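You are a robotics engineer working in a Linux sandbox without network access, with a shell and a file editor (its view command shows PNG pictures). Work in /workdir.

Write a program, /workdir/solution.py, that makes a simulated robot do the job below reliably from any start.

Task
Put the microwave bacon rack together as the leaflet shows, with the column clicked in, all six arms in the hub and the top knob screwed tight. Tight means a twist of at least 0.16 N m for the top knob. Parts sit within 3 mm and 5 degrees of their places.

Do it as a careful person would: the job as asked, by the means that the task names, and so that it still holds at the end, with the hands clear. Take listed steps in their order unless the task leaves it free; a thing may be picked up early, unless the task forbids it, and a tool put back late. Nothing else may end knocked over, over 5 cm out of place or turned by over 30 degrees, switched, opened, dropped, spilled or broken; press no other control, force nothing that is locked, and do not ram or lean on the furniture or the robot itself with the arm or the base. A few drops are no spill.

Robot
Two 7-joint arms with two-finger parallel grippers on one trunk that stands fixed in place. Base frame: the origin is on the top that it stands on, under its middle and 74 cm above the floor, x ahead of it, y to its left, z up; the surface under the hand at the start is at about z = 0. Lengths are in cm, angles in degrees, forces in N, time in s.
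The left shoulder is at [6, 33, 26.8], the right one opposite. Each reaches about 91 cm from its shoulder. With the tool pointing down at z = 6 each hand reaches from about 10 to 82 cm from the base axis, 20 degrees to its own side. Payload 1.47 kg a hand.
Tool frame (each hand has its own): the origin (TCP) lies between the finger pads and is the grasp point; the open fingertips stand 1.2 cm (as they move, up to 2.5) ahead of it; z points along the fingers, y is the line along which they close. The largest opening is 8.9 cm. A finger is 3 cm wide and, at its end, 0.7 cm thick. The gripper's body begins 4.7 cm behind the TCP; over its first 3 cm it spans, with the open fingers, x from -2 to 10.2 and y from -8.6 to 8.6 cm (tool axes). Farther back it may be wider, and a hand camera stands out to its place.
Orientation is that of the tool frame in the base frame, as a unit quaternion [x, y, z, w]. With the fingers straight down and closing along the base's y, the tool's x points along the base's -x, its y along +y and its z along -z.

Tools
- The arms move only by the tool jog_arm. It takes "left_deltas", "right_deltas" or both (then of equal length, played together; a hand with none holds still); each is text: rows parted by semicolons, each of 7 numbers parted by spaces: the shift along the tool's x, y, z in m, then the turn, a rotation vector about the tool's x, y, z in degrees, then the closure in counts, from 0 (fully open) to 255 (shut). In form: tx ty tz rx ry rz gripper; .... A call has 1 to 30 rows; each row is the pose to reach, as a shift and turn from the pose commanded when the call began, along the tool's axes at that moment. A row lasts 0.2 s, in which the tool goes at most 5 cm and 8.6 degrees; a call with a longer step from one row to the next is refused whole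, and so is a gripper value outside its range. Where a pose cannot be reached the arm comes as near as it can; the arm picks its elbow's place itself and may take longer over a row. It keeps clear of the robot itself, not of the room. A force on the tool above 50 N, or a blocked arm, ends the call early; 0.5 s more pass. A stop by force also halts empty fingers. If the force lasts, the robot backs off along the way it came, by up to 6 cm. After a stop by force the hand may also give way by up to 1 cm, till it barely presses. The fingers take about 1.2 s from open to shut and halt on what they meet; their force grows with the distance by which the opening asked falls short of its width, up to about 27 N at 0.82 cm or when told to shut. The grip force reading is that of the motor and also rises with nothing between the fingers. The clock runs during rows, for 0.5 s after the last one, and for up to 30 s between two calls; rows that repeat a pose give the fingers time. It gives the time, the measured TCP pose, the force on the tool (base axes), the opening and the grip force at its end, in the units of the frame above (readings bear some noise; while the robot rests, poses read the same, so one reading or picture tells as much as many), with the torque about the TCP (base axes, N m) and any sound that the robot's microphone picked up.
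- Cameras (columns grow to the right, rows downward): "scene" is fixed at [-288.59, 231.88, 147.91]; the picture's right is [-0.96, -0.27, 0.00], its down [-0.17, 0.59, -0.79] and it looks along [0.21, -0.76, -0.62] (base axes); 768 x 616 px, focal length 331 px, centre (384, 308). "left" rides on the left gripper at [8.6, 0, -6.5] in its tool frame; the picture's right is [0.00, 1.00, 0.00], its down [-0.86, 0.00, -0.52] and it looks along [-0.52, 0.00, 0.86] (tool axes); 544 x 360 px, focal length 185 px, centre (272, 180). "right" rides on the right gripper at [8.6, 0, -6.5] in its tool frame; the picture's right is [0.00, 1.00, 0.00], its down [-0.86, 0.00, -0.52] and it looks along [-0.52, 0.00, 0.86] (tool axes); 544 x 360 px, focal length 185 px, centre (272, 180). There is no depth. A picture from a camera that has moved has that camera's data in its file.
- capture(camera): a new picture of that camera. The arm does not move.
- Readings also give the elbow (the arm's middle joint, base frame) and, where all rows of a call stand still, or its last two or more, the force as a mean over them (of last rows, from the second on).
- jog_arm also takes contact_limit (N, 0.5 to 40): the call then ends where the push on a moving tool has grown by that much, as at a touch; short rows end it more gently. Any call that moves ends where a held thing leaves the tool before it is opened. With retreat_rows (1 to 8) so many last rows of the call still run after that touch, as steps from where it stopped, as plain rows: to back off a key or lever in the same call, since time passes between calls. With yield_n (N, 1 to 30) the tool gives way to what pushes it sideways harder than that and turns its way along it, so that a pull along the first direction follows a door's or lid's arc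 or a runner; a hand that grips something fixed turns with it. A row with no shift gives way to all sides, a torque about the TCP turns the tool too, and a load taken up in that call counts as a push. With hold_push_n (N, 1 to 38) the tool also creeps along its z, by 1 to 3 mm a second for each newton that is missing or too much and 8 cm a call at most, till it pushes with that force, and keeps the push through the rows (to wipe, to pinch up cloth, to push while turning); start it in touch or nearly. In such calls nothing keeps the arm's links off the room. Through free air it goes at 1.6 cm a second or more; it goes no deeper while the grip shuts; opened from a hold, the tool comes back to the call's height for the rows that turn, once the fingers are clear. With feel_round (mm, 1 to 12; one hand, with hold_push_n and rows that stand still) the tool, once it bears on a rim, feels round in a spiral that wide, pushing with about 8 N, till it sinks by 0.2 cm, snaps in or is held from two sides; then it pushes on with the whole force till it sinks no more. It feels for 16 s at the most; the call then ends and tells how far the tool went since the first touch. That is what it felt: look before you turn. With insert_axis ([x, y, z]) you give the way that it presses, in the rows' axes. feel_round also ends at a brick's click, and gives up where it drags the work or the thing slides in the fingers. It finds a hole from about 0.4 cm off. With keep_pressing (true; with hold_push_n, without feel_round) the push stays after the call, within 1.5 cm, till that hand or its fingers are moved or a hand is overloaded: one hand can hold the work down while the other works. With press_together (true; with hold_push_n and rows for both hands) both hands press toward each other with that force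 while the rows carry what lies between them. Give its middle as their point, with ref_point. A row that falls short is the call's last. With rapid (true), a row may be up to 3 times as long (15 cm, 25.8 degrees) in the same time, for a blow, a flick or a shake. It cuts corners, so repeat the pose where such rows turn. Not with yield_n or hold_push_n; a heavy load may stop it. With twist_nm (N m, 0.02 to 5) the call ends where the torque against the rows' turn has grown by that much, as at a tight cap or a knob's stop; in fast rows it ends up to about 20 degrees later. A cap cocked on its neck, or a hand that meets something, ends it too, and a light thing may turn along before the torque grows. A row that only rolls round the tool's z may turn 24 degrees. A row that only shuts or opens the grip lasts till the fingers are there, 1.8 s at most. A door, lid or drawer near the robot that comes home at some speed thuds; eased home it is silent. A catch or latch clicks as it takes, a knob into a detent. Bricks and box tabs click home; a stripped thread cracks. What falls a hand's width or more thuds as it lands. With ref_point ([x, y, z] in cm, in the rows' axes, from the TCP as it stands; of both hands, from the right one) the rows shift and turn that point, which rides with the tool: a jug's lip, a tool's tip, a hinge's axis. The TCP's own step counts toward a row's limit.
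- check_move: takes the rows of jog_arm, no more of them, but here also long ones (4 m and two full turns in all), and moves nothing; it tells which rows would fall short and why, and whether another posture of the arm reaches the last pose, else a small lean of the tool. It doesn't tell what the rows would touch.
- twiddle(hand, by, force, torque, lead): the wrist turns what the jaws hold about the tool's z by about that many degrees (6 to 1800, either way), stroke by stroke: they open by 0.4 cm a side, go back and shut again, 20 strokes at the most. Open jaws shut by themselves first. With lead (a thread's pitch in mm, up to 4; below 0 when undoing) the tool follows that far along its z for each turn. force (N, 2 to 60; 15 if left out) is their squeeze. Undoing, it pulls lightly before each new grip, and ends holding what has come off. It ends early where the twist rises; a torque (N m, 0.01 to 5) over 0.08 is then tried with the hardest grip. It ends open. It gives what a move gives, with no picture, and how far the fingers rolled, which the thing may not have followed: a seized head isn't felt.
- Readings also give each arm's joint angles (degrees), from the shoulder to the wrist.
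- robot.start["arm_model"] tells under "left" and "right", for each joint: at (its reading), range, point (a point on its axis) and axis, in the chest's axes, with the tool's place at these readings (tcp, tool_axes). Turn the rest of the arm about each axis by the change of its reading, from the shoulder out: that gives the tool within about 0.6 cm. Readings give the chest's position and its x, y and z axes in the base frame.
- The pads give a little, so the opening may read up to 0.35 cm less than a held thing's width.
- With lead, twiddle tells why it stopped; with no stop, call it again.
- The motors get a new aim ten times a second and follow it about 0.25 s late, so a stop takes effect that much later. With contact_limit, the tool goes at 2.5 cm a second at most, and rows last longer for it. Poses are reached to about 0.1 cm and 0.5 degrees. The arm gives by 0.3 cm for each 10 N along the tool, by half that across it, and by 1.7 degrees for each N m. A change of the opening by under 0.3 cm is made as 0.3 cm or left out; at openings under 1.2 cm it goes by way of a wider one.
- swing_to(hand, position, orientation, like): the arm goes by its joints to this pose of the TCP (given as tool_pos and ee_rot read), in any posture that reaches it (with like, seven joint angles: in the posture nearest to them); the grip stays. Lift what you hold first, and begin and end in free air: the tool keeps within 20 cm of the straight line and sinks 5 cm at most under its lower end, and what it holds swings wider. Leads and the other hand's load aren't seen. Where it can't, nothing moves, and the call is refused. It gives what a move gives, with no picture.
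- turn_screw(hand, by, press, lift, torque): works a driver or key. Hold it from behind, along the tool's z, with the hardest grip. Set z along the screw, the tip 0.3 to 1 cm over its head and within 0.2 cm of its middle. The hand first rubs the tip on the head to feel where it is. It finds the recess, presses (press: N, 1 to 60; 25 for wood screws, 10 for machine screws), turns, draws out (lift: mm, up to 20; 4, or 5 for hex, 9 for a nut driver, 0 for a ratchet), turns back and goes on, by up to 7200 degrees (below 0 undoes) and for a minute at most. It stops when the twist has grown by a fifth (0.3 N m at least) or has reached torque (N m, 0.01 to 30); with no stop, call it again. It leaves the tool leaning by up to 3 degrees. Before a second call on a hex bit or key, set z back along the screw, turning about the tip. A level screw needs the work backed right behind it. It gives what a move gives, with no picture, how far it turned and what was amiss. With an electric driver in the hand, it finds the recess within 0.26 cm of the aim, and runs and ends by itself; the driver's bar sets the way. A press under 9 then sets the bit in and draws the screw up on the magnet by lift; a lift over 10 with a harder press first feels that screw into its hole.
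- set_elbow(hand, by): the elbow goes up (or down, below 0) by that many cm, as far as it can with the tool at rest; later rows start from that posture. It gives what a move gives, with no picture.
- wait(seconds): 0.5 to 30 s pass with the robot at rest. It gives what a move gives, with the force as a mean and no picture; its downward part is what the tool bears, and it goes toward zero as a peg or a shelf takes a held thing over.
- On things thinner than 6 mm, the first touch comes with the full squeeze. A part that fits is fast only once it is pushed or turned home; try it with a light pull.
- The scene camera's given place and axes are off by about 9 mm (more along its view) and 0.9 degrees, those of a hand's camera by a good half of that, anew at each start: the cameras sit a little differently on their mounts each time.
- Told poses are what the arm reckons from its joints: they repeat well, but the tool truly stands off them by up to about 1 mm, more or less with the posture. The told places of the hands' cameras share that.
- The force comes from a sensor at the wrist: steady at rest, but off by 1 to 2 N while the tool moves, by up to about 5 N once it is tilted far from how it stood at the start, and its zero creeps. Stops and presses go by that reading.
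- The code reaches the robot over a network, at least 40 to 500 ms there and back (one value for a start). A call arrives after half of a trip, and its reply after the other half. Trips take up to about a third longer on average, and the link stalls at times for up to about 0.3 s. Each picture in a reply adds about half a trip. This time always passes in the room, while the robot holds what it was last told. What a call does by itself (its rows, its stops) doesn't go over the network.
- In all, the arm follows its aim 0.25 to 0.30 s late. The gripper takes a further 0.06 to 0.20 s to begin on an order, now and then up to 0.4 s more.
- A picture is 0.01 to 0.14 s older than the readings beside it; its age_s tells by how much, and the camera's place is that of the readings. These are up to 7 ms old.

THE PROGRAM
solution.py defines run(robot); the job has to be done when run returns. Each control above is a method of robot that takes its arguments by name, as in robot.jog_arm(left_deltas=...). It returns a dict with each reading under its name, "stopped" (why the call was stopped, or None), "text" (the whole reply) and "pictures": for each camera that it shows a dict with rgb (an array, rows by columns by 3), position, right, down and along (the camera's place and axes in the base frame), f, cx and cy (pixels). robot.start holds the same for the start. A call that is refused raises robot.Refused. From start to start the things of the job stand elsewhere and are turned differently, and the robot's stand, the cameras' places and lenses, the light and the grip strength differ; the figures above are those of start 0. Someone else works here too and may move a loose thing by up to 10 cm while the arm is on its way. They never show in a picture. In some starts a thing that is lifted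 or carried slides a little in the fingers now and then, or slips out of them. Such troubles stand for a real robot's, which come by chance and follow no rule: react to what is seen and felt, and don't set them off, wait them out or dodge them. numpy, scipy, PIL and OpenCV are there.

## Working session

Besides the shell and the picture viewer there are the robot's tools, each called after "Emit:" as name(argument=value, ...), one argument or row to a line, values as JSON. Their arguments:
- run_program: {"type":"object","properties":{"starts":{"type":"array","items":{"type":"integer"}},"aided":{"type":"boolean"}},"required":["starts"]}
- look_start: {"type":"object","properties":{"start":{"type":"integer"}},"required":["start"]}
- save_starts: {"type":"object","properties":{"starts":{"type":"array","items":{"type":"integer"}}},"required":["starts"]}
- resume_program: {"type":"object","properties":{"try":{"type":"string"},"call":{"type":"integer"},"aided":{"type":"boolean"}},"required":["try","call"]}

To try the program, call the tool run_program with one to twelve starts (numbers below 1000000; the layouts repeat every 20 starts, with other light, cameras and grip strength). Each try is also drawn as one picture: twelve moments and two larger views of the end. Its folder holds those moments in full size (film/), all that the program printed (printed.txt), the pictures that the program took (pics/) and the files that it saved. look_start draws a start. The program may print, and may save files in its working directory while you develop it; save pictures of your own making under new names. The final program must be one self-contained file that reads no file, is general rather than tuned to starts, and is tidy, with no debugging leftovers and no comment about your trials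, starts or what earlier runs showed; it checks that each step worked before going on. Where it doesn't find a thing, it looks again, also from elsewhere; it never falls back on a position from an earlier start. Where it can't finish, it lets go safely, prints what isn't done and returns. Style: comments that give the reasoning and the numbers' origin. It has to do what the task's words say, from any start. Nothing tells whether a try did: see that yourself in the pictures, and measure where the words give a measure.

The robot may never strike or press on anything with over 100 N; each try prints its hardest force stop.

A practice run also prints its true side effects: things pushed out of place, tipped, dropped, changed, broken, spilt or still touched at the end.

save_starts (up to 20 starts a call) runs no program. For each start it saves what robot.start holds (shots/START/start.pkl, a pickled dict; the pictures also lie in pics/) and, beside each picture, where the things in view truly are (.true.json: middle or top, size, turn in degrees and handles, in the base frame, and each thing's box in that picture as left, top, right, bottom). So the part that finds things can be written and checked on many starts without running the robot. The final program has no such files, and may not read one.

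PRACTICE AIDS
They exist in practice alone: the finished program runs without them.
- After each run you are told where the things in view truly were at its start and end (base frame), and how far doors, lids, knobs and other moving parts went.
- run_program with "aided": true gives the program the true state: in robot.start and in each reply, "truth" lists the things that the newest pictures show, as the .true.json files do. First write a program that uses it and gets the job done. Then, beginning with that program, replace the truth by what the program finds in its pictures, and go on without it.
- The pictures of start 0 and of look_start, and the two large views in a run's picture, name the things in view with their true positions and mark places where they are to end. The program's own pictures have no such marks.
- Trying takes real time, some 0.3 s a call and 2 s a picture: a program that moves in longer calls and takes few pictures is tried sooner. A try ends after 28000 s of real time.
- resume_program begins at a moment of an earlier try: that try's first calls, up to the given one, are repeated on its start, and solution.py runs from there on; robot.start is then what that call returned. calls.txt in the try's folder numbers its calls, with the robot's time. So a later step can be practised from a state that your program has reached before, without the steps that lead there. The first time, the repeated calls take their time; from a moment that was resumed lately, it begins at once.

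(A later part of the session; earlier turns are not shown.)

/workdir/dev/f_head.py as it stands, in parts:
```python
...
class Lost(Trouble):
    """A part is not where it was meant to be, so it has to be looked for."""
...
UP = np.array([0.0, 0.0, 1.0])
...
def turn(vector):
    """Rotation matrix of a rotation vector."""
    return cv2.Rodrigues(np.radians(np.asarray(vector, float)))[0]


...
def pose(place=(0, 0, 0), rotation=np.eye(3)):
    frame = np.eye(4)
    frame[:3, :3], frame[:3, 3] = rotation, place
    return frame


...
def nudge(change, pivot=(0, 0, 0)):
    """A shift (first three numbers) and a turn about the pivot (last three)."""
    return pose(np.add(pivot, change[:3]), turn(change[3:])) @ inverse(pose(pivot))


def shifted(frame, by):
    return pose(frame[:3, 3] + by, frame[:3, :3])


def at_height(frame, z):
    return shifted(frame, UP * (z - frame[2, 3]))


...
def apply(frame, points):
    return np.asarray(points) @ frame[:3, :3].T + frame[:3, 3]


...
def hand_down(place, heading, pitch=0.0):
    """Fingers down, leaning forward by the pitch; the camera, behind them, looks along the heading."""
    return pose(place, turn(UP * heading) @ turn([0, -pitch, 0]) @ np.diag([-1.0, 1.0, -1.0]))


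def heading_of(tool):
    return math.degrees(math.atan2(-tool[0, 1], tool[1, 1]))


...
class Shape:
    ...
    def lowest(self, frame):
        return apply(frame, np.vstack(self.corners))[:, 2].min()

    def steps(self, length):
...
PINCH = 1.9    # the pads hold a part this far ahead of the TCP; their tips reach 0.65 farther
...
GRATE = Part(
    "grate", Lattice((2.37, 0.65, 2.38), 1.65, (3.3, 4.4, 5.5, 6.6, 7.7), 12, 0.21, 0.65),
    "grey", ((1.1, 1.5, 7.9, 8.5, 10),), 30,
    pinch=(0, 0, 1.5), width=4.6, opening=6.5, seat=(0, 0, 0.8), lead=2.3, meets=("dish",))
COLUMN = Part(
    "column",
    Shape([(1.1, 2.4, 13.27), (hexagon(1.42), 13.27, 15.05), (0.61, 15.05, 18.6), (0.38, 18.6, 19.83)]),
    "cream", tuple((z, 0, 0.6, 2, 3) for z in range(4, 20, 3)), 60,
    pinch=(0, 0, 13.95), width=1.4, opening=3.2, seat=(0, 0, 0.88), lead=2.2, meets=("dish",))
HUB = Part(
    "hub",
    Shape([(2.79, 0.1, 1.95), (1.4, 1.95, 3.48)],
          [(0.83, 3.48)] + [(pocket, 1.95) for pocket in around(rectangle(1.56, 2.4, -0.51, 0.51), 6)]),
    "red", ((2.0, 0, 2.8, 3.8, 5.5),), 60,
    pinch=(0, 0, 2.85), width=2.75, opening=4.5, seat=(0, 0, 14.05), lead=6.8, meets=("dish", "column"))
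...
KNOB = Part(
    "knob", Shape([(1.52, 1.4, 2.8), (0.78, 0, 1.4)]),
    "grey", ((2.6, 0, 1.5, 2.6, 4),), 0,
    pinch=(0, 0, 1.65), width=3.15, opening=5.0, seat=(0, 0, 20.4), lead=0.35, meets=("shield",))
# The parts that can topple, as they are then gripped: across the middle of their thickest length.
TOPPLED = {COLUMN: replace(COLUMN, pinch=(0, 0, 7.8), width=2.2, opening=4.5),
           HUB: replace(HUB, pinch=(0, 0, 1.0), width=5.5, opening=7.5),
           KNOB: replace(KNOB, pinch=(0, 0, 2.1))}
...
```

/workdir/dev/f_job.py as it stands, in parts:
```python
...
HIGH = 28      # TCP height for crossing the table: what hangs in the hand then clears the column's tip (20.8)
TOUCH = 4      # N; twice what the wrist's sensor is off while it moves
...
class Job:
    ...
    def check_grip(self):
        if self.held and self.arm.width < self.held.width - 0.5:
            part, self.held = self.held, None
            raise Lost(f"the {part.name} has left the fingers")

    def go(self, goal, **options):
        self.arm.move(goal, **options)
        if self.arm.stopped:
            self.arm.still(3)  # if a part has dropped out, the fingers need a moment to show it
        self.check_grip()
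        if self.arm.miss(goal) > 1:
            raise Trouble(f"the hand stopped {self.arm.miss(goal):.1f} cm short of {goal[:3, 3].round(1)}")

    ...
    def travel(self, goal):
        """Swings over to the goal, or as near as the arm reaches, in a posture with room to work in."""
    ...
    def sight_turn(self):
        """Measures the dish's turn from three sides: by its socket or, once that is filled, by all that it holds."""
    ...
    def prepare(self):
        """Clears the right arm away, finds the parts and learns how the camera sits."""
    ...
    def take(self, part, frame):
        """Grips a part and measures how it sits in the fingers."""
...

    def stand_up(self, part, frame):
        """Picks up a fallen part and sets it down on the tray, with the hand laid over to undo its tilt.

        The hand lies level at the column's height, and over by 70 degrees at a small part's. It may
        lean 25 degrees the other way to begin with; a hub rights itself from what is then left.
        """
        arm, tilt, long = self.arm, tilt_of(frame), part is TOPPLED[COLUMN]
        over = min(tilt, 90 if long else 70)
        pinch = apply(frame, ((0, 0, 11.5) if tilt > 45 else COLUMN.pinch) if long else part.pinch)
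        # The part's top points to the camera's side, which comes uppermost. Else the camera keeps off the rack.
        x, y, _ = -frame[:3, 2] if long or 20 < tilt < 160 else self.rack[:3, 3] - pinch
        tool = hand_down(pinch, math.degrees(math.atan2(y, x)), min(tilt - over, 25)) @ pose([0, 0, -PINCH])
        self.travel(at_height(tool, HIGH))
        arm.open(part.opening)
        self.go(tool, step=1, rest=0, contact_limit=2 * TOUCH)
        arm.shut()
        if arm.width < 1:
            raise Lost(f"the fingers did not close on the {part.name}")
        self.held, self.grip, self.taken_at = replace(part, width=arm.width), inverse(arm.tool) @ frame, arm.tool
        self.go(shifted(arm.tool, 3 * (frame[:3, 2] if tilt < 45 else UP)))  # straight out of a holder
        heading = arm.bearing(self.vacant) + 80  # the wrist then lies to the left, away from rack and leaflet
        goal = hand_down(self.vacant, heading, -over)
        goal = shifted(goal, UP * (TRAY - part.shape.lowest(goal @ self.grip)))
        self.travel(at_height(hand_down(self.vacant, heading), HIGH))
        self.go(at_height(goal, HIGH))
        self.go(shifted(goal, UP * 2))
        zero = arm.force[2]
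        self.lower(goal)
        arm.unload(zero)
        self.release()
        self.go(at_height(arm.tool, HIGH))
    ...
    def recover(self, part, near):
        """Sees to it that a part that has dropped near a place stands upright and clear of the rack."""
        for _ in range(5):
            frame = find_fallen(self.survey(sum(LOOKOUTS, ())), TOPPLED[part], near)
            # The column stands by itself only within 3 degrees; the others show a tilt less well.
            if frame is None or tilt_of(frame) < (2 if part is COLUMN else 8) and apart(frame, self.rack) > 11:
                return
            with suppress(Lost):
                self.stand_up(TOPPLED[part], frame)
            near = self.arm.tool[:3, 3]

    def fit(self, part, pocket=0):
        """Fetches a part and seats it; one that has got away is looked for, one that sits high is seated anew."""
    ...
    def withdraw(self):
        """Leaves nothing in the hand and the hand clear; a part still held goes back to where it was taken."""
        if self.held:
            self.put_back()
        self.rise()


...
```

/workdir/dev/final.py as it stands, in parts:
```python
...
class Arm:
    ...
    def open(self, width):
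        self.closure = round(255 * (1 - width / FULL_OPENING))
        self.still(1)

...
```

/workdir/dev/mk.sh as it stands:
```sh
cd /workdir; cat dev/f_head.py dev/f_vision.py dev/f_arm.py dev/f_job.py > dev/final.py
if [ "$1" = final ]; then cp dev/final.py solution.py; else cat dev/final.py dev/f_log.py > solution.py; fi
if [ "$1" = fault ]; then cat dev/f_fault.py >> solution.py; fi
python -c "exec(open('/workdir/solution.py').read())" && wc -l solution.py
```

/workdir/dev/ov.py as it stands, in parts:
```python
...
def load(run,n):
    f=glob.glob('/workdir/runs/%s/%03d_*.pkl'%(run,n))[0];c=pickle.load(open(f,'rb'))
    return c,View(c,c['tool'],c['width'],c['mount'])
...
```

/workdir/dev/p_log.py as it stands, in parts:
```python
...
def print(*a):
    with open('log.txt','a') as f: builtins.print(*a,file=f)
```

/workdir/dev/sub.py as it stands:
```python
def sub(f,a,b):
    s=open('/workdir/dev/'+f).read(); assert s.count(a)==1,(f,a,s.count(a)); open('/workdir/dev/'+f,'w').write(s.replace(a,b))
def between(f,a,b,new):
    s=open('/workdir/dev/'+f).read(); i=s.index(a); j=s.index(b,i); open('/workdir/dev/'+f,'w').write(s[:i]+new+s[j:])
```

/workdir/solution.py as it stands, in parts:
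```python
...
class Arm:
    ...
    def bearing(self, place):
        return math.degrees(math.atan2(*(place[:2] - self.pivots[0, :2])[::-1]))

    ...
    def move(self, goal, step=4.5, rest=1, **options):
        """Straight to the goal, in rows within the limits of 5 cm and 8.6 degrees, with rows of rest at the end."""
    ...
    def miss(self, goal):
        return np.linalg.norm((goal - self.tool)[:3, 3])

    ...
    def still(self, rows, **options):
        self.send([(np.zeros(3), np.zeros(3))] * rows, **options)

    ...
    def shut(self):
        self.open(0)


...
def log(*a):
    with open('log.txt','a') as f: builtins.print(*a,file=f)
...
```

```bash
cd /workdir; for s in 1 4 7; do echo == $s; grep -v "^ *measure\|in_hand\|^ *pic" runs/034_start$s/log.txt | cut -c1-200 | tail -n +14; done; ls runs/034_start1 | head -80
```

```text
== 1
>fit (column)
  square_up ()  -> None <36.02 39.06 16.33 y178.7 t0.4> F[ 0.1  0.  -0.1] T0.02 w1.40 
 take (column <36.01 39.03 0.45 y29.0 t0.0>)  -> None <36.02 39.06 16.33 y178.7 t0.4> F[ 0.1  0.  -0.1] T0.02 w1.40 
   TEXT heard: thud
TRUTH [([23.4, 59.1, 1.9], 88)]
 inspect (column 0)  -> (None None) twist 0.0
 inspect (column 0)  -> (None None) twist 0.0
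 inspect (column 0)  -> (None None) twist 0.0
 >recover (column [35.61 40.38 28.04])
  find_fallen (() column [35.61 40.38 28.04])  -> <17.12 51.39 1.34 y55.8 t87.3> 
  >stand_up (column <17.12 51.39 1.34 y55.8 t87.3>)
   TEXT stopped in row 1 (left hand): the force on the tool passed its limit at 50 N (the readings are from after the stop); the commanded pose is now the measured one
  !stand_up Lost('the column has left the fingers')
  find_fallen (() column [24.28 60.31  6.82])  -> <17.02 51.69 1.31 y55.8 t87.0> 
  >stand_up (column <17.02 51.69 1.31 y55.8 t87.0>)
    press (6.00 4)  -> None <31.03 53.52 11.90 y119.7 t87.6> F[ 1.9 -0.4  5.5] T-0.12 w2.20 
    press (6.00 4)  -> None <31.06 53.57 11.92 y119.5 t87.6> F[ 1.3 -0.7  6.4] T-0.18 w2.20 
    press (6.00 4)  -> None <31.07 53.60 11.91 y119.4 t87.6> F[ 1.2 -0.7  7.1] T-0.16 w2.20 
    press (6.00 4)  -> None <31.05 53.58 11.94 y119.5 t87.3> F[ 1.2 -0.1  4.7] T-0.16 w2.20 
    press (6.00 4)  -> None <31.10 53.60 11.92 y119.4 t87.3> F[1.7 0.3 7.3] T-0.15 w2.20 
    press (6.00 4)  -> None <31.13 53.67 11.93 y119.5 t87.4> F[ 0.9 -0.8  4.6] T-0.14 w2.20 
   lower (<31.02 53.67 9.68 y119.6 t87.0>)  -> 2.25 <31.13 53.67 11.93 y119.5 t87.4> F[ 0.9 -0.8  4.6] T-0.14 w2.20 
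  find_fallen (() column [28.17 59.02 28.  ])  -> <31.90 52.40 0.31 y65.0 t0.9> 
 >search (column ())
  find (() column 1)  -> (<31.98 52.04 0.45 y5.6 t0.0>) 
  square_up ()  -> None <31.91 52.03 16.35 y-150.6 t0.2> F[ 0.1 -0.6  0.2] T0.00 w1.40 
 take (column <31.98 52.04 0.45 y5.6 t0.0>)  -> None <31.91 52.03 16.35 y-150.6 t0.2> F[ 0.1 -0.6  0.2] T0.00 w1.40 
 line_up (column 0)  -> <33.20 19.97 16.74 y128.8 t0.6> <33.24 20.08 19.23 y128.9 t0.7> F[ 0.2 -0.3 -0.3] T0.00 w1.40 
 lower (<33.20 19.97 16.74 y128.8 t0.6>)  -> 0.12 <33.26 20.05 16.86 y128.9 t0.7> F[-0.1 -0.2  0.6] T0.00 w1.40 STOP
   TEXT heard: snap
 press (24 8)  -> None <33.44 19.89 16.73 y128.9 t0.5> F[-5.7  2.8 24.1] T-0.02 w1.40 
 inspect (column 0)  -> (<33.29 19.82 1.03 y-21.2 t0.0> 0.15) twist 0.0
>fit (hub)
 take (hub <25.53 39.73 0.45 y30.1 t0.0>)  -> None <26.28 39.90 5.41 y-161.5 t4.9> F[ 0.5 -0.3  0.6] T0.00 w2.68 
   TEXT heard: thud
TRUTH [([36.6, 49.3, 2.6], 134)]
 inspect (hub 0)  -> (None None) twist 0.0
 inspect (hub 0)  -> (None None) twist 0.0
 inspect (hub 0)  -> (None None) twist 0.0
 >recover (hub [28.23 52.52 28.07])
  find_fallen (() hub [28.23 52.52 28.07])  -> <37.08 48.08 3.90 y103.5 t46.1> 
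  >stand_up (hub <37.08 48.08 3.90 y103.5 t46.1>)
   TEXT stopped in row 2 (left hand): the held thing left the tool; the commanded pose is now the measured one
  !stand_up Lost('the hub has left the fingers')
  find_fallen (() hub [36.58 49.68  8.  ])  -> <38.84 49.61 3.81 y-159.5 t46.9> 
  >stand_up (hub <38.84 49.61 3.81 y-159.5 t46.9>)
   lower (<31.02 53.67 3.69 y119.6 t70.0>)  -> -0.04 <31.01 53.74 3.65 y119.5 t69.6> F[ 1.  -1.1  1.1] T-0.07 w5.60 STOP
  find_fallen (() hub [28.2  58.57 28.  ])  -> <31.84 52.48 0.48 y175.0 t0.4> 
 >search (hub ())
  find (() hub 1)  -> (<31.81 52.48 0.45 y-4.5 t0.0>) 
 !take Lost('the hub is no longer at [31.8 52.4]')
 >search (hub (<31.81 52.48 0.45 y-4.5 t0.0>))
  find (() hub 2)  -> (<30.88 46.54 0.45 y-4.2 t0.0>) 
 take (hub <30.88 46.54 0.45 y-4.2 t0.0>)  -> None <30.84 46.48 5.21 y-151.5 t0.1> F[ 0.3 -0.4  0.3] T-0.01 w2.68 
 line_up (hub 0)  -> <33.24 19.87 19.28 y134.1 t0.5> <33.23 19.82 26.42 y134.4 t0.6> F[ 0.1 -0.4 -0.4] T-0.01 w2.68 
 lower (<33.24 19.87 19.28 y134.1 t0.5>)  -> -0.01 <33.21 19.88 19.27 y134.4 t0.6> F[-0.2 -0.4  0.3] T-0.01 w2.68 STOP
 inspect (hub 0)  -> (<33.26 19.84 14.16 y-21.2 t0.0> 0.11) twist 0.0
>withdraw ()
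== 4
>fit (column)
  square_up ()  -> None <40.96 44.01 16.30 y-179.0 t0.0> F[ 0.  -0.4  0.2] T0.01 w1.41 
 take (column <40.92 43.99 0.45 y28.9 t0.0>)  -> None <40.96 44.01 16.30 y-179.0 t0.0> F[ 0.  -0.4  0.2] T0.01 w1.41 
TRUTH [([50.4, 51.0, 1.1], 90)]
 inspect (column 0)  -> (None None) twist 0.0
 inspect (column 0)  -> (None None) twist 0.0
 inspect (column 0)  -> (None None) twist 0.0
 >recover (column [41.89 43.15 28.02])
  find_fallen (() column [41.89 43.15 28.02])  -> <49.51 39.02 -0.14 y106.8 t70.9> 
  >stand_up (column <49.51 39.02 -0.14 y106.8 t70.9>)
!posture [  1.  -1. -22. 109.  -0.  72.  66.] [-21.  -1.   0. 110.  -0.  71.  66.]
  !stand_up Lost('the fingers did not close on the column')
  find_fallen (() column [50.2  49.89  5.63])  -> <49.28 40.97 1.11 y104.2 t89.8> 
  >stand_up (column <49.28 40.97 1.11 y104.2 t89.8>)
  !stand_up Trouble('the hand stopped 2.2 cm short of [50.5 52.4  3.1]')
 !recover Trouble('the hand stopped 2.2 cm short of [50.5 52.4  3.1]')
!fit Trouble('the hand stopped 2.2 cm short of [50.5 52.4  3.1]')
>withdraw ()
== 7
>fit (column)
  square_up ()  -> None <41.22 42.09 16.34 y-175.5 t0.3> F[-0.1  0.3  0. ] T0.00 w1.41 
 take (column <41.14 42.10 0.45 y-22.3 t0.0>)  -> None <41.22 42.09 16.34 y-175.5 t0.3> F[-0.1  0.3  0. ] T0.00 w1.41 
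TRUTH [([28.4, 48.4, 1.5], 90)]
 inspect (column 0)  -> (None None) twist 0.0
 inspect (column 0)  -> (None None) twist 0.0
 inspect (column 0)  -> (None None) twist 0.0
 >recover (column [40.31 40.04 27.93])
  find_fallen (() column [40.31 40.04 27.93])  -> <37.04 53.51 1.72 y10.6 t89.4> 
  >stand_up (column <37.04 53.51 1.72 y10.6 t89.4>)
    press (6.00 4)  -> None <34.60 55.98 11.63 y119.2 t90.0> F[-5.6  4.9  6.3] T0.32 w2.21 
    press (6.00 4)  -> None <34.51 56.07 11.65 y119.0 t89.7> F[-5.3  5.6  4. ] T0.32 w2.21 
    press (6.00 4)  -> None <34.56 56.12 11.65 y119.0 t89.7> F[-6.2  6.1  6.1] T0.29 w2.21 
    press (6.00 4)  -> None <34.54 56.21 11.66 y119.0 t89.7> F[-6.2  6.   6. ] T0.31 w2.21 
    press (6.00 4)  -> None <34.54 56.23 11.65 y119.0 t89.7> F[-6.2  6.   6. ] T0.30 w2.21 
    press (6.00 4)  -> None <34.52 56.27 11.64 y119.0 t89.7> F[-6.2  5.9  6.2] T0.31 w2.21 
   lower (<34.52 56.05 9.49 y118.9 t89.4>)  -> 2.15 <34.58 56.37 11.64 y119.0 t89.8> F[-6.3  5.   6.1] T0.30 w2.21 
  find_fallen (() column [31.61 61.6  27.98])  -> <35.66 54.38 0.45 y130.0 t0.4> 
 >search (column ())
  find (() column 1)  -> (<35.60 54.44 0.45 y0.7 t0.0>) 
  square_up ()  -> None <35.68 54.41 16.32 y-147.2 t0.5> F[ 0.3 -0.1 -0.2] T0.00 w1.41 
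 take (column <35.60 54.44 0.45 y0.7 t0.0>)  -> None <35.68 54.41 16.32 y-147.2 t0.5> F[ 0.3 -0.1 -0.2] T0.00 w1.41 
 line_up (column 0)  -> <36.26 22.72 16.74 y155.0 t1.0> <36.28 22.72 19.27 y155.0 t0.7> F[ 0.4 -0.2 -0.4] T0.00 w1.41 
 lower (<36.26 22.72 16.74 y155.0 t1.0>)  -> 0.15 <36.31 22.71 16.89 y154.6 t1.1> F[0.6 0.1 0.5] T0.01 w1.41 STOP
   TEXT heard: snap
 press (24 8)  -> None <36.34 22.68 16.58 y154.6 t0.8> F[-9.5  2.7 23.5] T-0.02 w1.41 
 inspect (column 0)  -> (<36.30 22.71 1.06 y5.0 t0.0> 0.18) twist 0.0
>fit (hub)
 take (hub <30.61 41.60 0.45 y-23.2 t0.0>)  -> None <30.23 40.88 5.24 y-162.1 t0.2> F[ 0.5 -0.4  0.5] T0.00 w2.73 
   TEXT heard: thud
TRUTH [([35.1, 56.4, 2.1], 0)]
 inspect (hub 0)  -> (None None) twist 0.0
 inspect (hub 0)  -> (None None) twist 0.0
 inspect (hub 0)  -> (None None) twist 0.0
 >recover (hub [29.56 59.99 28.01])
  find_fallen (() hub [29.56 59.99 28.01])  -> <34.94 56.46 0.59 y-55.0 t0.8> 
 >search (hub ())
  find (() hub 1)  -> (<34.98 56.49 0.45 y7.2 t0.0>) 
 take (hub <34.98 56.49 0.45 y7.2 t0.0>)  -> None <35.02 56.33 5.19 y-141.2 t0.0> F[ 0.3 -0.2  0.1] T0.00 w2.73 
 line_up (hub 0)  -> <36.22 22.72 18.80 y157.1 t0.2> <36.15 22.78 25.86 y157.0 t0.0> F[ 0.2 -0.2  0. ] T0.00 w2.73 
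 lower (<36.22 22.72 18.80 y157.1 t0.2>)  -> -0.02 <36.22 22.73 18.78 y157.0 t0.0> F[ 0.3 -0.2  0.9] T0.00 w2.73 STOP
 inspect (hub 0)  -> (<36.13 22.73 13.98 y4.9 t0.0> -0.07) twist 0.0
>withdraw ()
000_survey.pkl
001_survey.pkl
002_survey.pkl
003_circle.pkl
004_circle.pkl
005_circle.pkl
006_circle.pkl
007_circle.pkl
008_approach.pkl
009_approach.pkl
010_take.pkl
011_look_past.pkl
012_look_past.pkl
013_inspect.pkl
014_sight_turn.pkl
015_sight_turn.pkl
016_sight_turn.pkl
017_approach.pkl
018_approach.pkl
019_take.pkl
020_inspect.pkl
021_inspect.pkl
022_inspect.pkl
023_survey.pkl
024_survey.pkl
025_survey.pkl
026_survey.pkl
027_survey.pkl
028_survey.pkl
029_survey.pkl
030_survey.pkl
031_survey.pkl
032_survey.pkl
033_survey.pkl
034_survey.pkl
035_survey.pkl
036_survey.pkl
037_survey.pkl
038_survey.pkl
039_survey.pkl
040_survey.pkl
041_survey.pkl
042_survey.pkl
043_survey.pkl
044_survey.pkl
045_survey.pkl
046_survey.pkl
047_survey.pkl
048_survey.pkl
049_survey.pkl
050_approach.pkl
051_approach.pkl
052_take.pkl
053_look_past.pkl
054_look_past.pkl
055_inspect.pkl
056_approach.pkl
057_approach.pkl
058_take.pkl
059_inspect.pkl
060_inspect.pkl
061_inspect.pkl
062_survey.pkl
063_survey.pkl
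064_survey.pkl
065_survey.pkl
066_survey.pkl
067_survey.pkl
068_survey.pkl
069_survey.pkl
070_survey.pkl
071_survey.pkl
072_survey.pkl
073_survey.pkl
074_survey.pkl
075_survey.pkl
076_survey.pkl
077_survey.pkl
078_survey.pkl
079_survey.pkl
```

```bash
cd /workdir; ls runs/034_start4 | tail -22; python - <<'E'
import pickle,glob
for f in sorted(glob.glob('runs/034_start4/*.pkl'))[-8:]:
    c=pickle.load(open(f,'rb'))
    for t in c['truth'] or []:
        if 'leaf' in t['name'] or 'tray' in t['name']: print(f[-14:],t)
E
python dev/m.py 2 1 0 $(ls runs/034_start4/*.pkl | tail -8 | sed -n '1p;2p;4p;7p') 2>&1 | tail -2; cat dev/m.py
```

```text
024_survey.pkl
025_survey.pkl
026_survey.pkl
027_survey.pkl
028_survey.pkl
029_survey.pkl
030_survey.pkl
031_survey.pkl
032_survey.pkl
033_survey.pkl
034_survey.pkl
035_survey.pkl
036_survey.pkl
037_survey.pkl
038_survey.pkl
calls.txt
film
film.png
log.txt
pics
printed.txt
solution.py
031_survey.pkl {'name': 'bacon rack leaflet', 'centre': [61.0, 36.5, 13.3], 'size': [42.0, 19.3, 26.5], 'yaw': -92.0, 'tilt': 0, 'foot_top_z': [0.0, 26.5]}
031_survey.pkl {'name': 'second bacon rack tray', 'centre': [32.3, -8.0, 1.0], 'size': [29.0, 26.0, 2.0], 'yaw': -85.0, 'tilt': 0, 'foot_top_z': [0.0, 2.0]}
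031_survey.pkl {'name': 'first bacon rack tray', 'centre': [32.5, 53.5, 1.3], 'size': [29.0, 26.0, 2.5], 'yaw': -90.0, 'tilt': 0, 'foot_top_z': [0.0, 2.6]}
032_survey.pkl {'name': 'first bacon rack tray', 'centre': [32.5, 53.5, 1.3], 'size': [29.0, 26.0, 2.5], 'yaw': -90.0, 'tilt': 0, 'foot_top_z': [0.0, 2.6]}
032_survey.pkl {'name': 'bacon rack leaflet', 'centre': [61.0, 36.5, 13.3], 'size': [42.0, 19.3, 26.5], 'yaw': -92.0, 'tilt': 0, 'foot_top_z': [0.0, 26.5]}
033_survey.pkl {'name': 'second bacon rack tray', 'centre': [32.3, -8.0, 1.0], 'size': [29.0, 26.0, 2.0], 'yaw': -85.0, 'tilt': 0, 'foot_top_z': [0.0, 2.0]}
034_survey.pkl {'name': 'first bacon rack tray', 'centre': [32.5, 53.5, 1.3], 'size': [29.0, 26.0, 2.5], 'yaw': -90.0, 'tilt': 0, 'foot_top_z': [0.0, 2.6]}
034_survey.pkl {'name': 'bacon rack leaflet', 'centre': [61.0, 36.5, 13.3], 'size': [42.0, 19.3, 26.5], 'yaw': -92.0, 'tilt': 0, 'foot_top_z': [0.0, 26.5]}
035_survey.pkl {'name': 'bacon rack leaflet', 'centre': [61.0, 36.5, 13.3], 'size': [42.0, 19.3, 26.5], 'yaw': -92.0, 'tilt': 0, 'foot_top_z': [0.0, 26.5]}
035_survey.pkl {'name': 'second bacon rack tray', 'centre': [32.3, -8.0, 1.0], 'size': [29.0, 26.0, 2.0], 'yaw': -85.0, 'tilt': 0, 'foot_top_z': [0.0, 2.0]}
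036_survey.pkl {'name': 'second bacon rack tray', 'centre': [32.3, -8.0, 1.0], 'size': [29.0, 26.0, 2.0], 'yaw': -85.0, 'tilt': 0, 'foot_top_z': [0.0, 2.0]}
037_survey.pkl {'name': 'first bacon rack tray', 'centre': [32.5, 53.5, 1.3], 'size': [29.0, 26.0, 2.5], 'yaw': -90.0, 'tilt': 0, 'foot_top_z': [0.0, 2.6]}
037_survey.pkl {'name': 'bacon rack leaflet', 'centre': [61.0, 36.5, 13.3], 'size': [42.0, 19.3, 26.5], 'yaw': -92.0, 'tilt': 0, 'foot_top_z': [0.0, 26.5]}
038_survey.pkl {'name': 'second bacon rack tray', 'centre': [32.3, -8.0, 1.0], 'size': [29.0, 26.0, 2.0], 'yaw': -85.0, 'tilt': 0, 'foot_top_z': [0.0, 2.0]}
import sys,glob,pickle
from PIL import Image, ImageDraw
# m.py cols scale crop(0/1) files(pkl)...
cols=int(sys.argv[1]);sc=float(sys.argv[2]);crop=int(sys.argv[3]);fs=sys.argv[4:]
ims=[]
for f in fs:
    im=Image.fromarray(pickle.load(open(f,'rb'))['rgb']).rotate(180)
    if crop: im=im.crop((272-crop,70,272+crop,340))
    im=im.resize((int(im.width*sc),int(im.height*sc)),Image.LANCZOS)
    ImageDraw.Draw(im).text((3,3),f.split('start')[-1][:-4],fill=(255,255,0))
    ims.append(im)
w=max(i.width for i in ims);h=max(i.height for i in ims)
W=Image.new('RGB',(w*cols,h*((len(ims)+cols-1)//cols)))
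for k,i in enumerate(ims): W.paste(i,(w*(k%cols),h*(k//cols)))
W.save('dev/m0.png')
```

View /workdir/dev/m0.png

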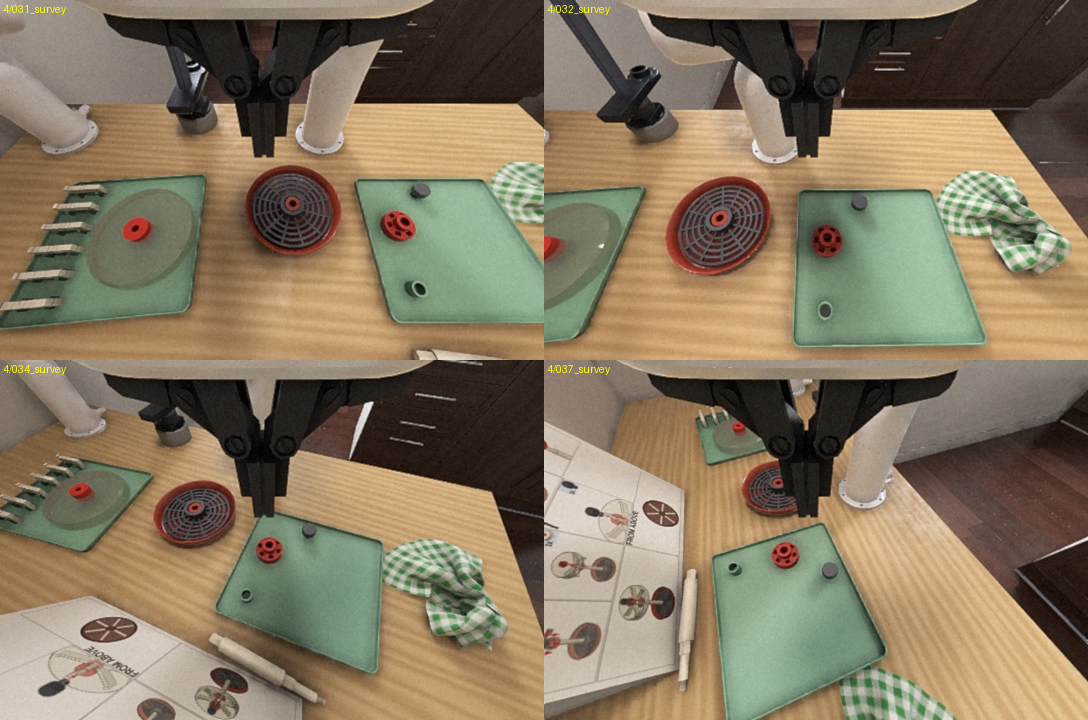

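```bash
cd /workdir; python - <<'E'
exec(open('dev/sub.py').read())
sub('f_head.py','''        return apply(frame, np.vstack(self.corners))[:, 2].min()
''','''        """The height of its lowest corner or of its foot, which a holder may hide."""
        return apply(frame, np.vstack([*self.corners, (0, 0, 0)]))[:, 2].min()
''')
sub('f_head.py','width=2.2, opening=4.5)','width=2.2, opening=3.8)')
sub('f_job.py','def stand_up(self, part, frame):','def stand_up(self, part, frame, roll):')
sub('f_job.py','''        tool = hand_down(pinch, math.degrees(math.atan2(y, x)), min(tilt - over, 25)) @ pose([0, 0, -PINCH])
        self.travel(at_height(tool, HIGH))
        arm.open(part.opening)
        self.go(tool, step=1, rest=0, contact_limit=2 * TOUCH)
        arm.shut()
        if arm.width < 1:
            raise Lost(f"the fingers did not close on the {part.name}")
''','''        tool = hand_down(pinch, math.degrees(math.atan2(y, x)), min(tilt - over, 25))
        tool = tool @ pose(rotation=turn([roll, 0, 0])) @ pose([0, 0, -PINCH])
        self.travel(at_height(tool, HIGH))
        arm.open(part.opening)
        arm.move(tool, step=1, rest=0, contact_limit=2 * TOUCH)
        if arm.miss(tool) < 0.6:  # else the tips are not past the part's middle
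            arm.closure = 255
            arm.still(8, yield_n=2 * TOUCH)  # a finger may meet a tray's rim first
        if arm.stopped or not 1 < arm.width < part.width + 0.4:
            arm.open(part.opening)
            raise Lost(f"the fingers did not close on the {part.name}")
''')
sub('f_job.py','''        for _ in range(5):
            frame = find_fallen''','''        for roll in 2 * (0, 12, -12):  # leaning aside, the hand may get past what blocked it
            frame = find_fallen''')
sub('f_job.py','self.stand_up(TOPPLED[part], frame)','self.stand_up(TOPPLED[part], frame, roll)')
E
cat > dev/f_drop.py <<'E'


def run(robot):
    job=Job(robot);job.prepare();arm=job.arm
    rng=np.random.default_rng(int(abs(robot.start['pictures']['left']['rgb'].astype(float).sum()))%100000)
    job.fit(GRATE);job.sight_turn();old=Job.line_up;done=set()
    def truth(name):
        r=robot.capture(camera='scene').get('truth') or []
        s=[(t['centre'],t['tilt']) for t in r if name in t['name']];log('TRUTH',s);print(name,s)
    def line_up(self,part,pocket):
        if part not in done and part in DROP:
            done.add(part);p=arm.tool[:3,3].copy()
            if part is COLUMN:
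                job.go(shifted(arm.tool,UP*rng.uniform(6,12)));job.go(shifted(arm.tool,[*rng.normal(0,.8,2),0])@nudge([0,0,0,*rng.normal(0,2,2),0]))
            elif part is KNOB:
                job.go(shifted(arm.tool,UP*rng.uniform(3,20)))
            else:
                place=np.array([p[0]+rng.uniform(-2,3),job.vacant[1]+rng.uniform(-2,4),0]);h=arm.bearing(place)+rng.uniform(75,100)
                job.travel(hand_down(place+UP*HIGH,h));job.go(hand_down(place+UP*HIGH,h,-90));job.go(hand_down(place+UP*20,h,-rng.uniform(110,125)))
            arm.open(part.opening+1);arm.still(8);job.go(hand_down(arm.tool[:3,3]*[1,1,0]+UP*HIGH,heading_of(arm.tool)));arm.shut();truth(part.name);job.check_grip()
        return old(self,part,pocket)
    Job.line_up=line_up
    _g=Job.check_grip
    def cg(self):
        if self.arm.closure==255: _g(self)
    Job.check_grip=cg
    try:
        job.fit(COLUMN);job.fit(HUB);print('both in')
    except (Trouble,robot.Refused) as e: print('no',e)
    try:
        job.take(KNOB,job.waiting[KNOB][0])
        with suppress(Lost): job.line_up(KNOB,0)
        arm.open(5);job.recover(KNOB,arm.tool[:3,3]);truth('knob')
    except (Trouble,robot.Refused) as e: print('no',e)
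    job.withdraw()
DROP=(COLUMN,HUB,KNOB)
E
sh dev/mk.sh; cat dev/f_drop.py >> solution.py
```

```text
1447 solution.py
```

Emit:
run_program(
  starts=[1,4,7,2,3,5],
  aided=true,
)

```text
start 1: the program ran to its end; ended at 682 s after 409 calls; force stops 0; side effects: none; picture: runs/035_start1/film.png
truly, at the start (base frame, cm): drip dish middle [33.2, 19.9, 1.5], turned -81.0 degrees; round grate middle [31.1, 53.7, 1.7], turned -90.0 degrees; rack hub middle [25.5, 39.7, 2.2], turned -90.0 degrees; rack arm middle [36.7, -18.5, 2.1], turned -81.0 degrees; rack arm middle [32.8, -19.2, 2.1], turned -81.0 degrees; rack arm middle [28.8, -19.8, 2.1], turned -81.0 degrees; splatter shield middle [24.5, -6.0, 2.5], turned -81.0 degrees; rack column middle [36.0, 39.0, 10.4], turned -90.0 degrees; bacon rack leaflet middle [56.4, 31.5, 13.3], turned -90.0 degrees; second bacon rack tray middle [25.3, -10.6, 1.0], turned -81.0 degrees
truly, at the end (base frame, cm): drip dish middle [33.2, 19.9, 1.5], turned -81.0 degrees; round grate middle [33.2, 19.8, 2.0], turned -141.0 degrees; rack hub middle [33.2, 19.8, 15.8], turned -142.0 degrees; rack arm middle [36.7, -18.5, 2.1], turned -81.0 degrees; rack arm middle [32.8, -19.2, 2.1], turned -81.0 degrees; rack arm middle [28.8, -19.8, 2.1], turned -81.0 degrees; rack arm middle [24.9, -20.4, 2.1], turned -81.0 degrees; rack arm middle [20.9, -21.1, 2.1], turned -81.0 degrees; rack arm middle [17.0, -21.7, 2.1], turned -81.0 degrees; splatter shield middle [24.5, -6.0, 2.5], turned -81.0 degrees; rack column middle [33.2, 19.9, 10.8], turned 39.0 degrees; top knob middle [31.7, 52.3, 1.8], turned 55.0 degrees; second bacon rack tray middle [25.3, -10.6, 1.0], turned -81.0 degrees
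column [([35.9, 52.7, 1.6], 90)]
both in
knob [([18.3, 46.5, 1.8], 0)]
knob [([31.7, 52.3, 1.8], 0)]

start 4: the program ran to its end; ended at 1070 s after 490 calls; force stops 0; side effects: none; picture: runs/035_start4/film.png
truly, at the start (base frame, cm): drip dish middle [26.5, 24.6, 1.5], turned 104.0 degrees; round grate middle [36.1, 58.7, 1.7], turned -90.0 degrees; rack hub middle [30.5, 44.7, 2.2], turned -90.0 degrees; rack arm middle [43.1, -16.9, 2.1], turned -85.0 degrees; rack arm middle [39.1, -17.2, 2.1], turned -85.0 degrees; rack arm middle [35.1, -17.5, 2.1], turned -85.0 degrees; rack arm middle [31.1, -17.8, 2.1], turned -85.0 degrees; rack arm middle [27.1, -18.1, 2.1], turned -85.0 degrees; splatter shield middle [32.0, -3.4, 2.5], turned -85.0 degrees; rack column middle [41.0, 44.0, 10.4], turned -90.0 degrees; second bacon rack tray middle [32.3, -8.0, 1.0], turned -85.0 degrees; bacon rack leaflet middle [61.0, 36.5, 13.3], turned -92.0 degrees; first bacon rack tray middle [32.5, 53.5, 1.3], turned -90.0 degrees
truly, at the end (base frame, cm): drip dish middle [26.5, 24.6, 1.5], turned 104.0 degrees; round grate middle [26.6, 24.5, 2.0], turned -168.0 degrees; rack hub middle [26.5, 24.5, 15.8], turned 165.0 degrees; rack arm middle [43.1, -16.9, 2.1], turned -85.0 degrees; rack arm middle [39.1, -17.2, 2.1], turned -85.0 degrees; rack arm middle [35.1, -17.5, 2.1], turned -85.0 degrees; rack arm middle [31.1, -17.8, 2.1], turned -85.0 degrees; rack arm middle [27.1, -18.1, 2.1], turned -85.0 degrees; rack arm middle [23.1, -18.4, 2.1], turned -85.0 degrees; splatter shield middle [32.0, -3.4, 2.5], turned -85.0 degrees; rack column middle [26.5, 24.6, 10.8], turned -137.0 degrees; top knob middle [37.0, 57.3, 1.8], turned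 -83.0 degrees; second bacon rack tray middle [32.3, -8.0, 1.0], turned -85.0 degrees
column [([42.9, 43.0, 10.4], 0)]
hub [([39.6, 54.6, 2.2], 0)]
both in
knob [([22.7, 64.0, 1.8], 62)]
knob [([37.0, 57.3, 1.8], 0)]

start 7: the program ran to its end; ended at 510 s after 297 calls; force stops 0; side effects: none; picture: runs/035_start7/film.png
truly, at the start (base frame, cm): drip dish middle [36.2, 22.7, 1.5], turned -176.0 degrees; round grate middle [34.6, 56.1, 1.6], turned -83.0 degrees; rack hub middle [30.7, 41.5, 2.1], turned -83.0 degrees; rack arm middle [40.2, -18.1, 2.1], turned -103.0 degrees; rack arm middle [36.3, -17.2, 2.1], turned -103.0 degrees; rack arm middle [32.4, -16.3, 2.1], turned -103.0 degrees; rack arm middle [28.5, -15.4, 2.1], turned -103.0 degrees; splatter shield middle [33.7, -1.9, 2.5], turned -103.0 degrees; rack column middle [41.2, 42.1, 10.4], turned -83.0 degrees; bacon rack leaflet middle [60.0, 24.9, 13.3], turned -90.0 degrees; second bacon rack tray middle [32.6, -6.4, 1.0], turned -103.0 degrees; first bacon rack tray middle [31.6, 50.5, 1.3], turned -83.0 degrees
truly, at the end (base frame, cm): drip dish middle [36.2, 22.7, 1.5], turned -176.0 degrees; round grate middle [36.3, 22.7, 2.0], turned -146.0 degrees; rack hub middle [36.2, 22.7, 15.8], turned 123.0 degrees; rack arm middle [40.2, -18.1, 2.1], turned -103.0 degrees; rack arm middle [36.3, -17.2, 2.1], turned -103.0 degrees; rack arm middle [32.4, -16.3, 2.1], turned -103.0 degrees; rack arm middle [28.5, -15.4, 2.1], turned -103.0 degrees; rack arm middle [24.6, -14.5, 2.1], turned -103.0 degrees; rack arm middle [20.7, -13.6, 2.1], turned -103.0 degrees; splatter shield middle [33.7, -1.9, 2.5], turned -103.0 degrees; rack column middle [36.2, 22.7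, 10.8], turned -117.0 degrees; second bacon rack tray middle [32.6, -6.4, 1.0], turned -103.0 degrees
column [([40.0, 40.3, 10.4], 0)]
hub [([33.2, 61.1, 2.1], 0)]
both in
knob [([22.7, 47.3, 1.8], 0)]
knob []

start 2: the program ran to its end; ended at 559 s after 334 calls; force stops 0; side effects: none; picture: runs/035_start2/film.png
truly, at the start (base frame, cm): drip dish middle [36.5, 19.9, 1.5], turned 0.0 degrees; round grate middle [36.1, 53.7, 1.7], turned -90.0 degrees; rack hub middle [30.5, 39.7, 2.2], turned -90.0 degrees; rack arm middle [42.9, -18.8, 2.1], turned -94.0 degrees; rack arm middle [38.9, -18.5, 2.1], turned -94.0 degrees; rack arm middle [34.9, -18.2, 2.1], turned -94.0 degrees; rack arm middle [31.0, -18.0, 2.1], turned -94.0 degrees; rack arm middle [27.0, -17.7, 2.1], turned -94.0 degrees; splatter shield middle [33.9, -3.8, 2.5], turned -94.0 degrees; rack column middle [41.0, 39.0, 10.4], turned -90.0 degrees; bacon rack leaflet middle [60.9, 20.7, 13.3], turned -89.0 degrees; second bacon rack tray middle [33.6, -8.4, 1.0], turned -94.0 degrees
truly, at the end (base frame, cm): drip dish middle [36.5, 19.9, 1.5], turned 0.0 degrees; round grate middle [36.5, 19.8, 2.0], turned -151.0 degrees; rack hub middle [36.5, 19.9, 15.8], turned 122.0 degrees; rack arm middle [42.9, -18.8, 2.1], turned -94.0 degrees; rack arm middle [38.9, -18.5, 2.1], turned -94.0 degrees; rack arm middle [34.9, -18.2, 2.1], turned -94.0 degrees; rack arm middle [31.0, -18.0, 2.1], turned -94.0 degrees; rack arm middle [27.0, -17.7, 2.1], turned -94.0 degrees; rack arm middle [23.0, -17.5, 2.1], turned -94.0 degrees; splatter shield middle [33.9, -3.8, 2.5], turned -94.0 degrees; rack column middle [36.5, 19.9, 10.8], turned -60.0 degrees; second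 bacon rack tray middle [33.6, -8.4, 1.0], turned -94.0 degrees
column [([33.8, 49.5, 1.5], 90)]
hub [([35.1, 50.5, 2.2], 0)]
both in
knob [([23.3, 46.5, 1.8], 0)]
knob []

start 3: the program ran to its end; ended at 891 s after 439 calls; force stops 0; side effects: none; picture: runs/035_start3/film.png
truly, at the start (base frame, cm): drip dish middle [31.5, 20.4, 1.5], turned -82.0 degrees; round grate middle [30.5, 53.4, 1.6], turned -91.0 degrees; rack hub middle [24.7, 39.5, 2.2], turned -91.0 degrees; rack arm middle [38.2, -17.7, 2.1], turned -82.0 degrees; rack arm middle [34.2, -18.3, 2.1], turned -82.0 degrees; rack arm middle [30.3, -18.9, 2.1], turned -82.0 degrees; rack arm middle [26.3, -19.5, 2.1], turned -82.0 degrees; splatter shield middle [26.2, -5.0, 2.5], turned -82.0 degrees; rack column middle [35.2, 38.6, 10.4], turned -91.0 degrees; bacon rack leaflet middle [54.9, 23.5, 13.3], turned -87.0 degrees; second bacon rack tray middle [26.9, -9.6, 1.0], turned -82.0 degrees; first bacon rack tray middle [26.8, 48.3, 1.3], turned -91.0 degrees
truly, at the end (base frame, cm): drip dish middle [31.5, 20.4, 1.5], turned -82.0 degrees; round grate middle [31.4, 20.5, 2.0], turned -143.0 degrees; rack hub middle [26.1, 41.1, 2.2], turned -93.0 degrees; rack arm middle [38.2, -17.7, 2.1], turned -82.0 degrees; rack arm middle [34.2, -18.3, 2.1], turned -82.0 degrees; rack arm middle [30.3, -18.9, 2.1], turned -82.0 degrees; rack arm middle [26.3, -19.5, 2.1], turned -82.0 degrees; rack arm middle [22.4, -20.1, 2.1], turned -82.0 degrees; rack arm middle [18.4, -20.7, 2.1], turned -82.0 degrees; splatter shield middle [26.2, -5.0, 2.5], turned -82.0 degrees; rack column middle [23.3, 27.1, 1.1], turned -56.0 degrees; top knob middle [31.4, 52.0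, 1.8], turned 7.0 degrees; second bacon rack tray middle [26.9, -9.6, 1.0], turned -82.0 degrees
column [([23.3, 27.1, 1.1], 90)]
no no column is to be seen standing on the table
knob [([22.6, 44.7, 1.8], 180)]
knob [([31.4, 52.0, 1.8], 0)]

start 5: the program ran to its end; ended at 574 s after 336 calls; force stops 0; side effects: none; picture: runs/035_start5/film.png
truly, at the start (base frame, cm): drip dish middle [23.9, 24.8, 1.5], turned -76.0 degrees; round grate middle [26.1, 58.7, 1.7], turned -90.0 degrees; rack hub middle [20.5, 44.7, 2.2], turned -90.0 degrees; rack arm middle [33.6, -13.2, 2.1], turned -85.0 degrees; rack arm middle [29.6, -13.6, 2.1], turned -85.0 degrees; rack arm middle [25.6, -14.0, 2.1], turned -85.0 degrees; rack arm middle [21.6, -14.4, 2.1], turned -85.0 degrees; splatter shield middle [22.3, 0.1, 2.5], turned -85.0 degrees; rack column middle [31.0, 44.0, 10.4], turned -90.0 degrees; bacon rack leaflet middle [50.3, 24.9, 13.3], turned -91.0 degrees; second bacon rack tray middle [22.7, -4.5, 1.0], turned -85.0 degrees
truly, at the end (base frame, cm): drip dish middle [23.9, 24.8, 1.5], turned -76.0 degrees; round grate middle [24.0, 24.7, 2.0], turned -166.0 degrees; rack hub middle [24.0, 24.8, 15.8], turned 106.0 degrees; rack arm middle [33.6, -13.2, 2.1], turned -85.0 degrees; rack arm middle [29.6, -13.6, 2.1], turned -85.0 degrees; rack arm middle [25.6, -14.0, 2.1], turned -85.0 degrees; rack arm middle [21.6, -14.4, 2.1], turned -85.0 degrees; rack arm middle [17.6, -14.7, 2.1], turned -85.0 degrees; rack arm middle [13.7, -15.1, 2.1], turned -85.0 degrees; splatter shield middle [22.3, 0.1, 2.5], turned -85.0 degrees; rack column middle [23.9, 24.8, 10.8], turned -135.0 degrees; second bacon rack tray middle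 [22.7, -4.5, 1.0], turned -85.0 degrees
column [([43.9, 53.0, 1.1], 90)]
hub [([27.4, 58.2, 2.2], 0)]
both in
knob [([13.3, 51.4, 1.8], 0)]
knob []
```

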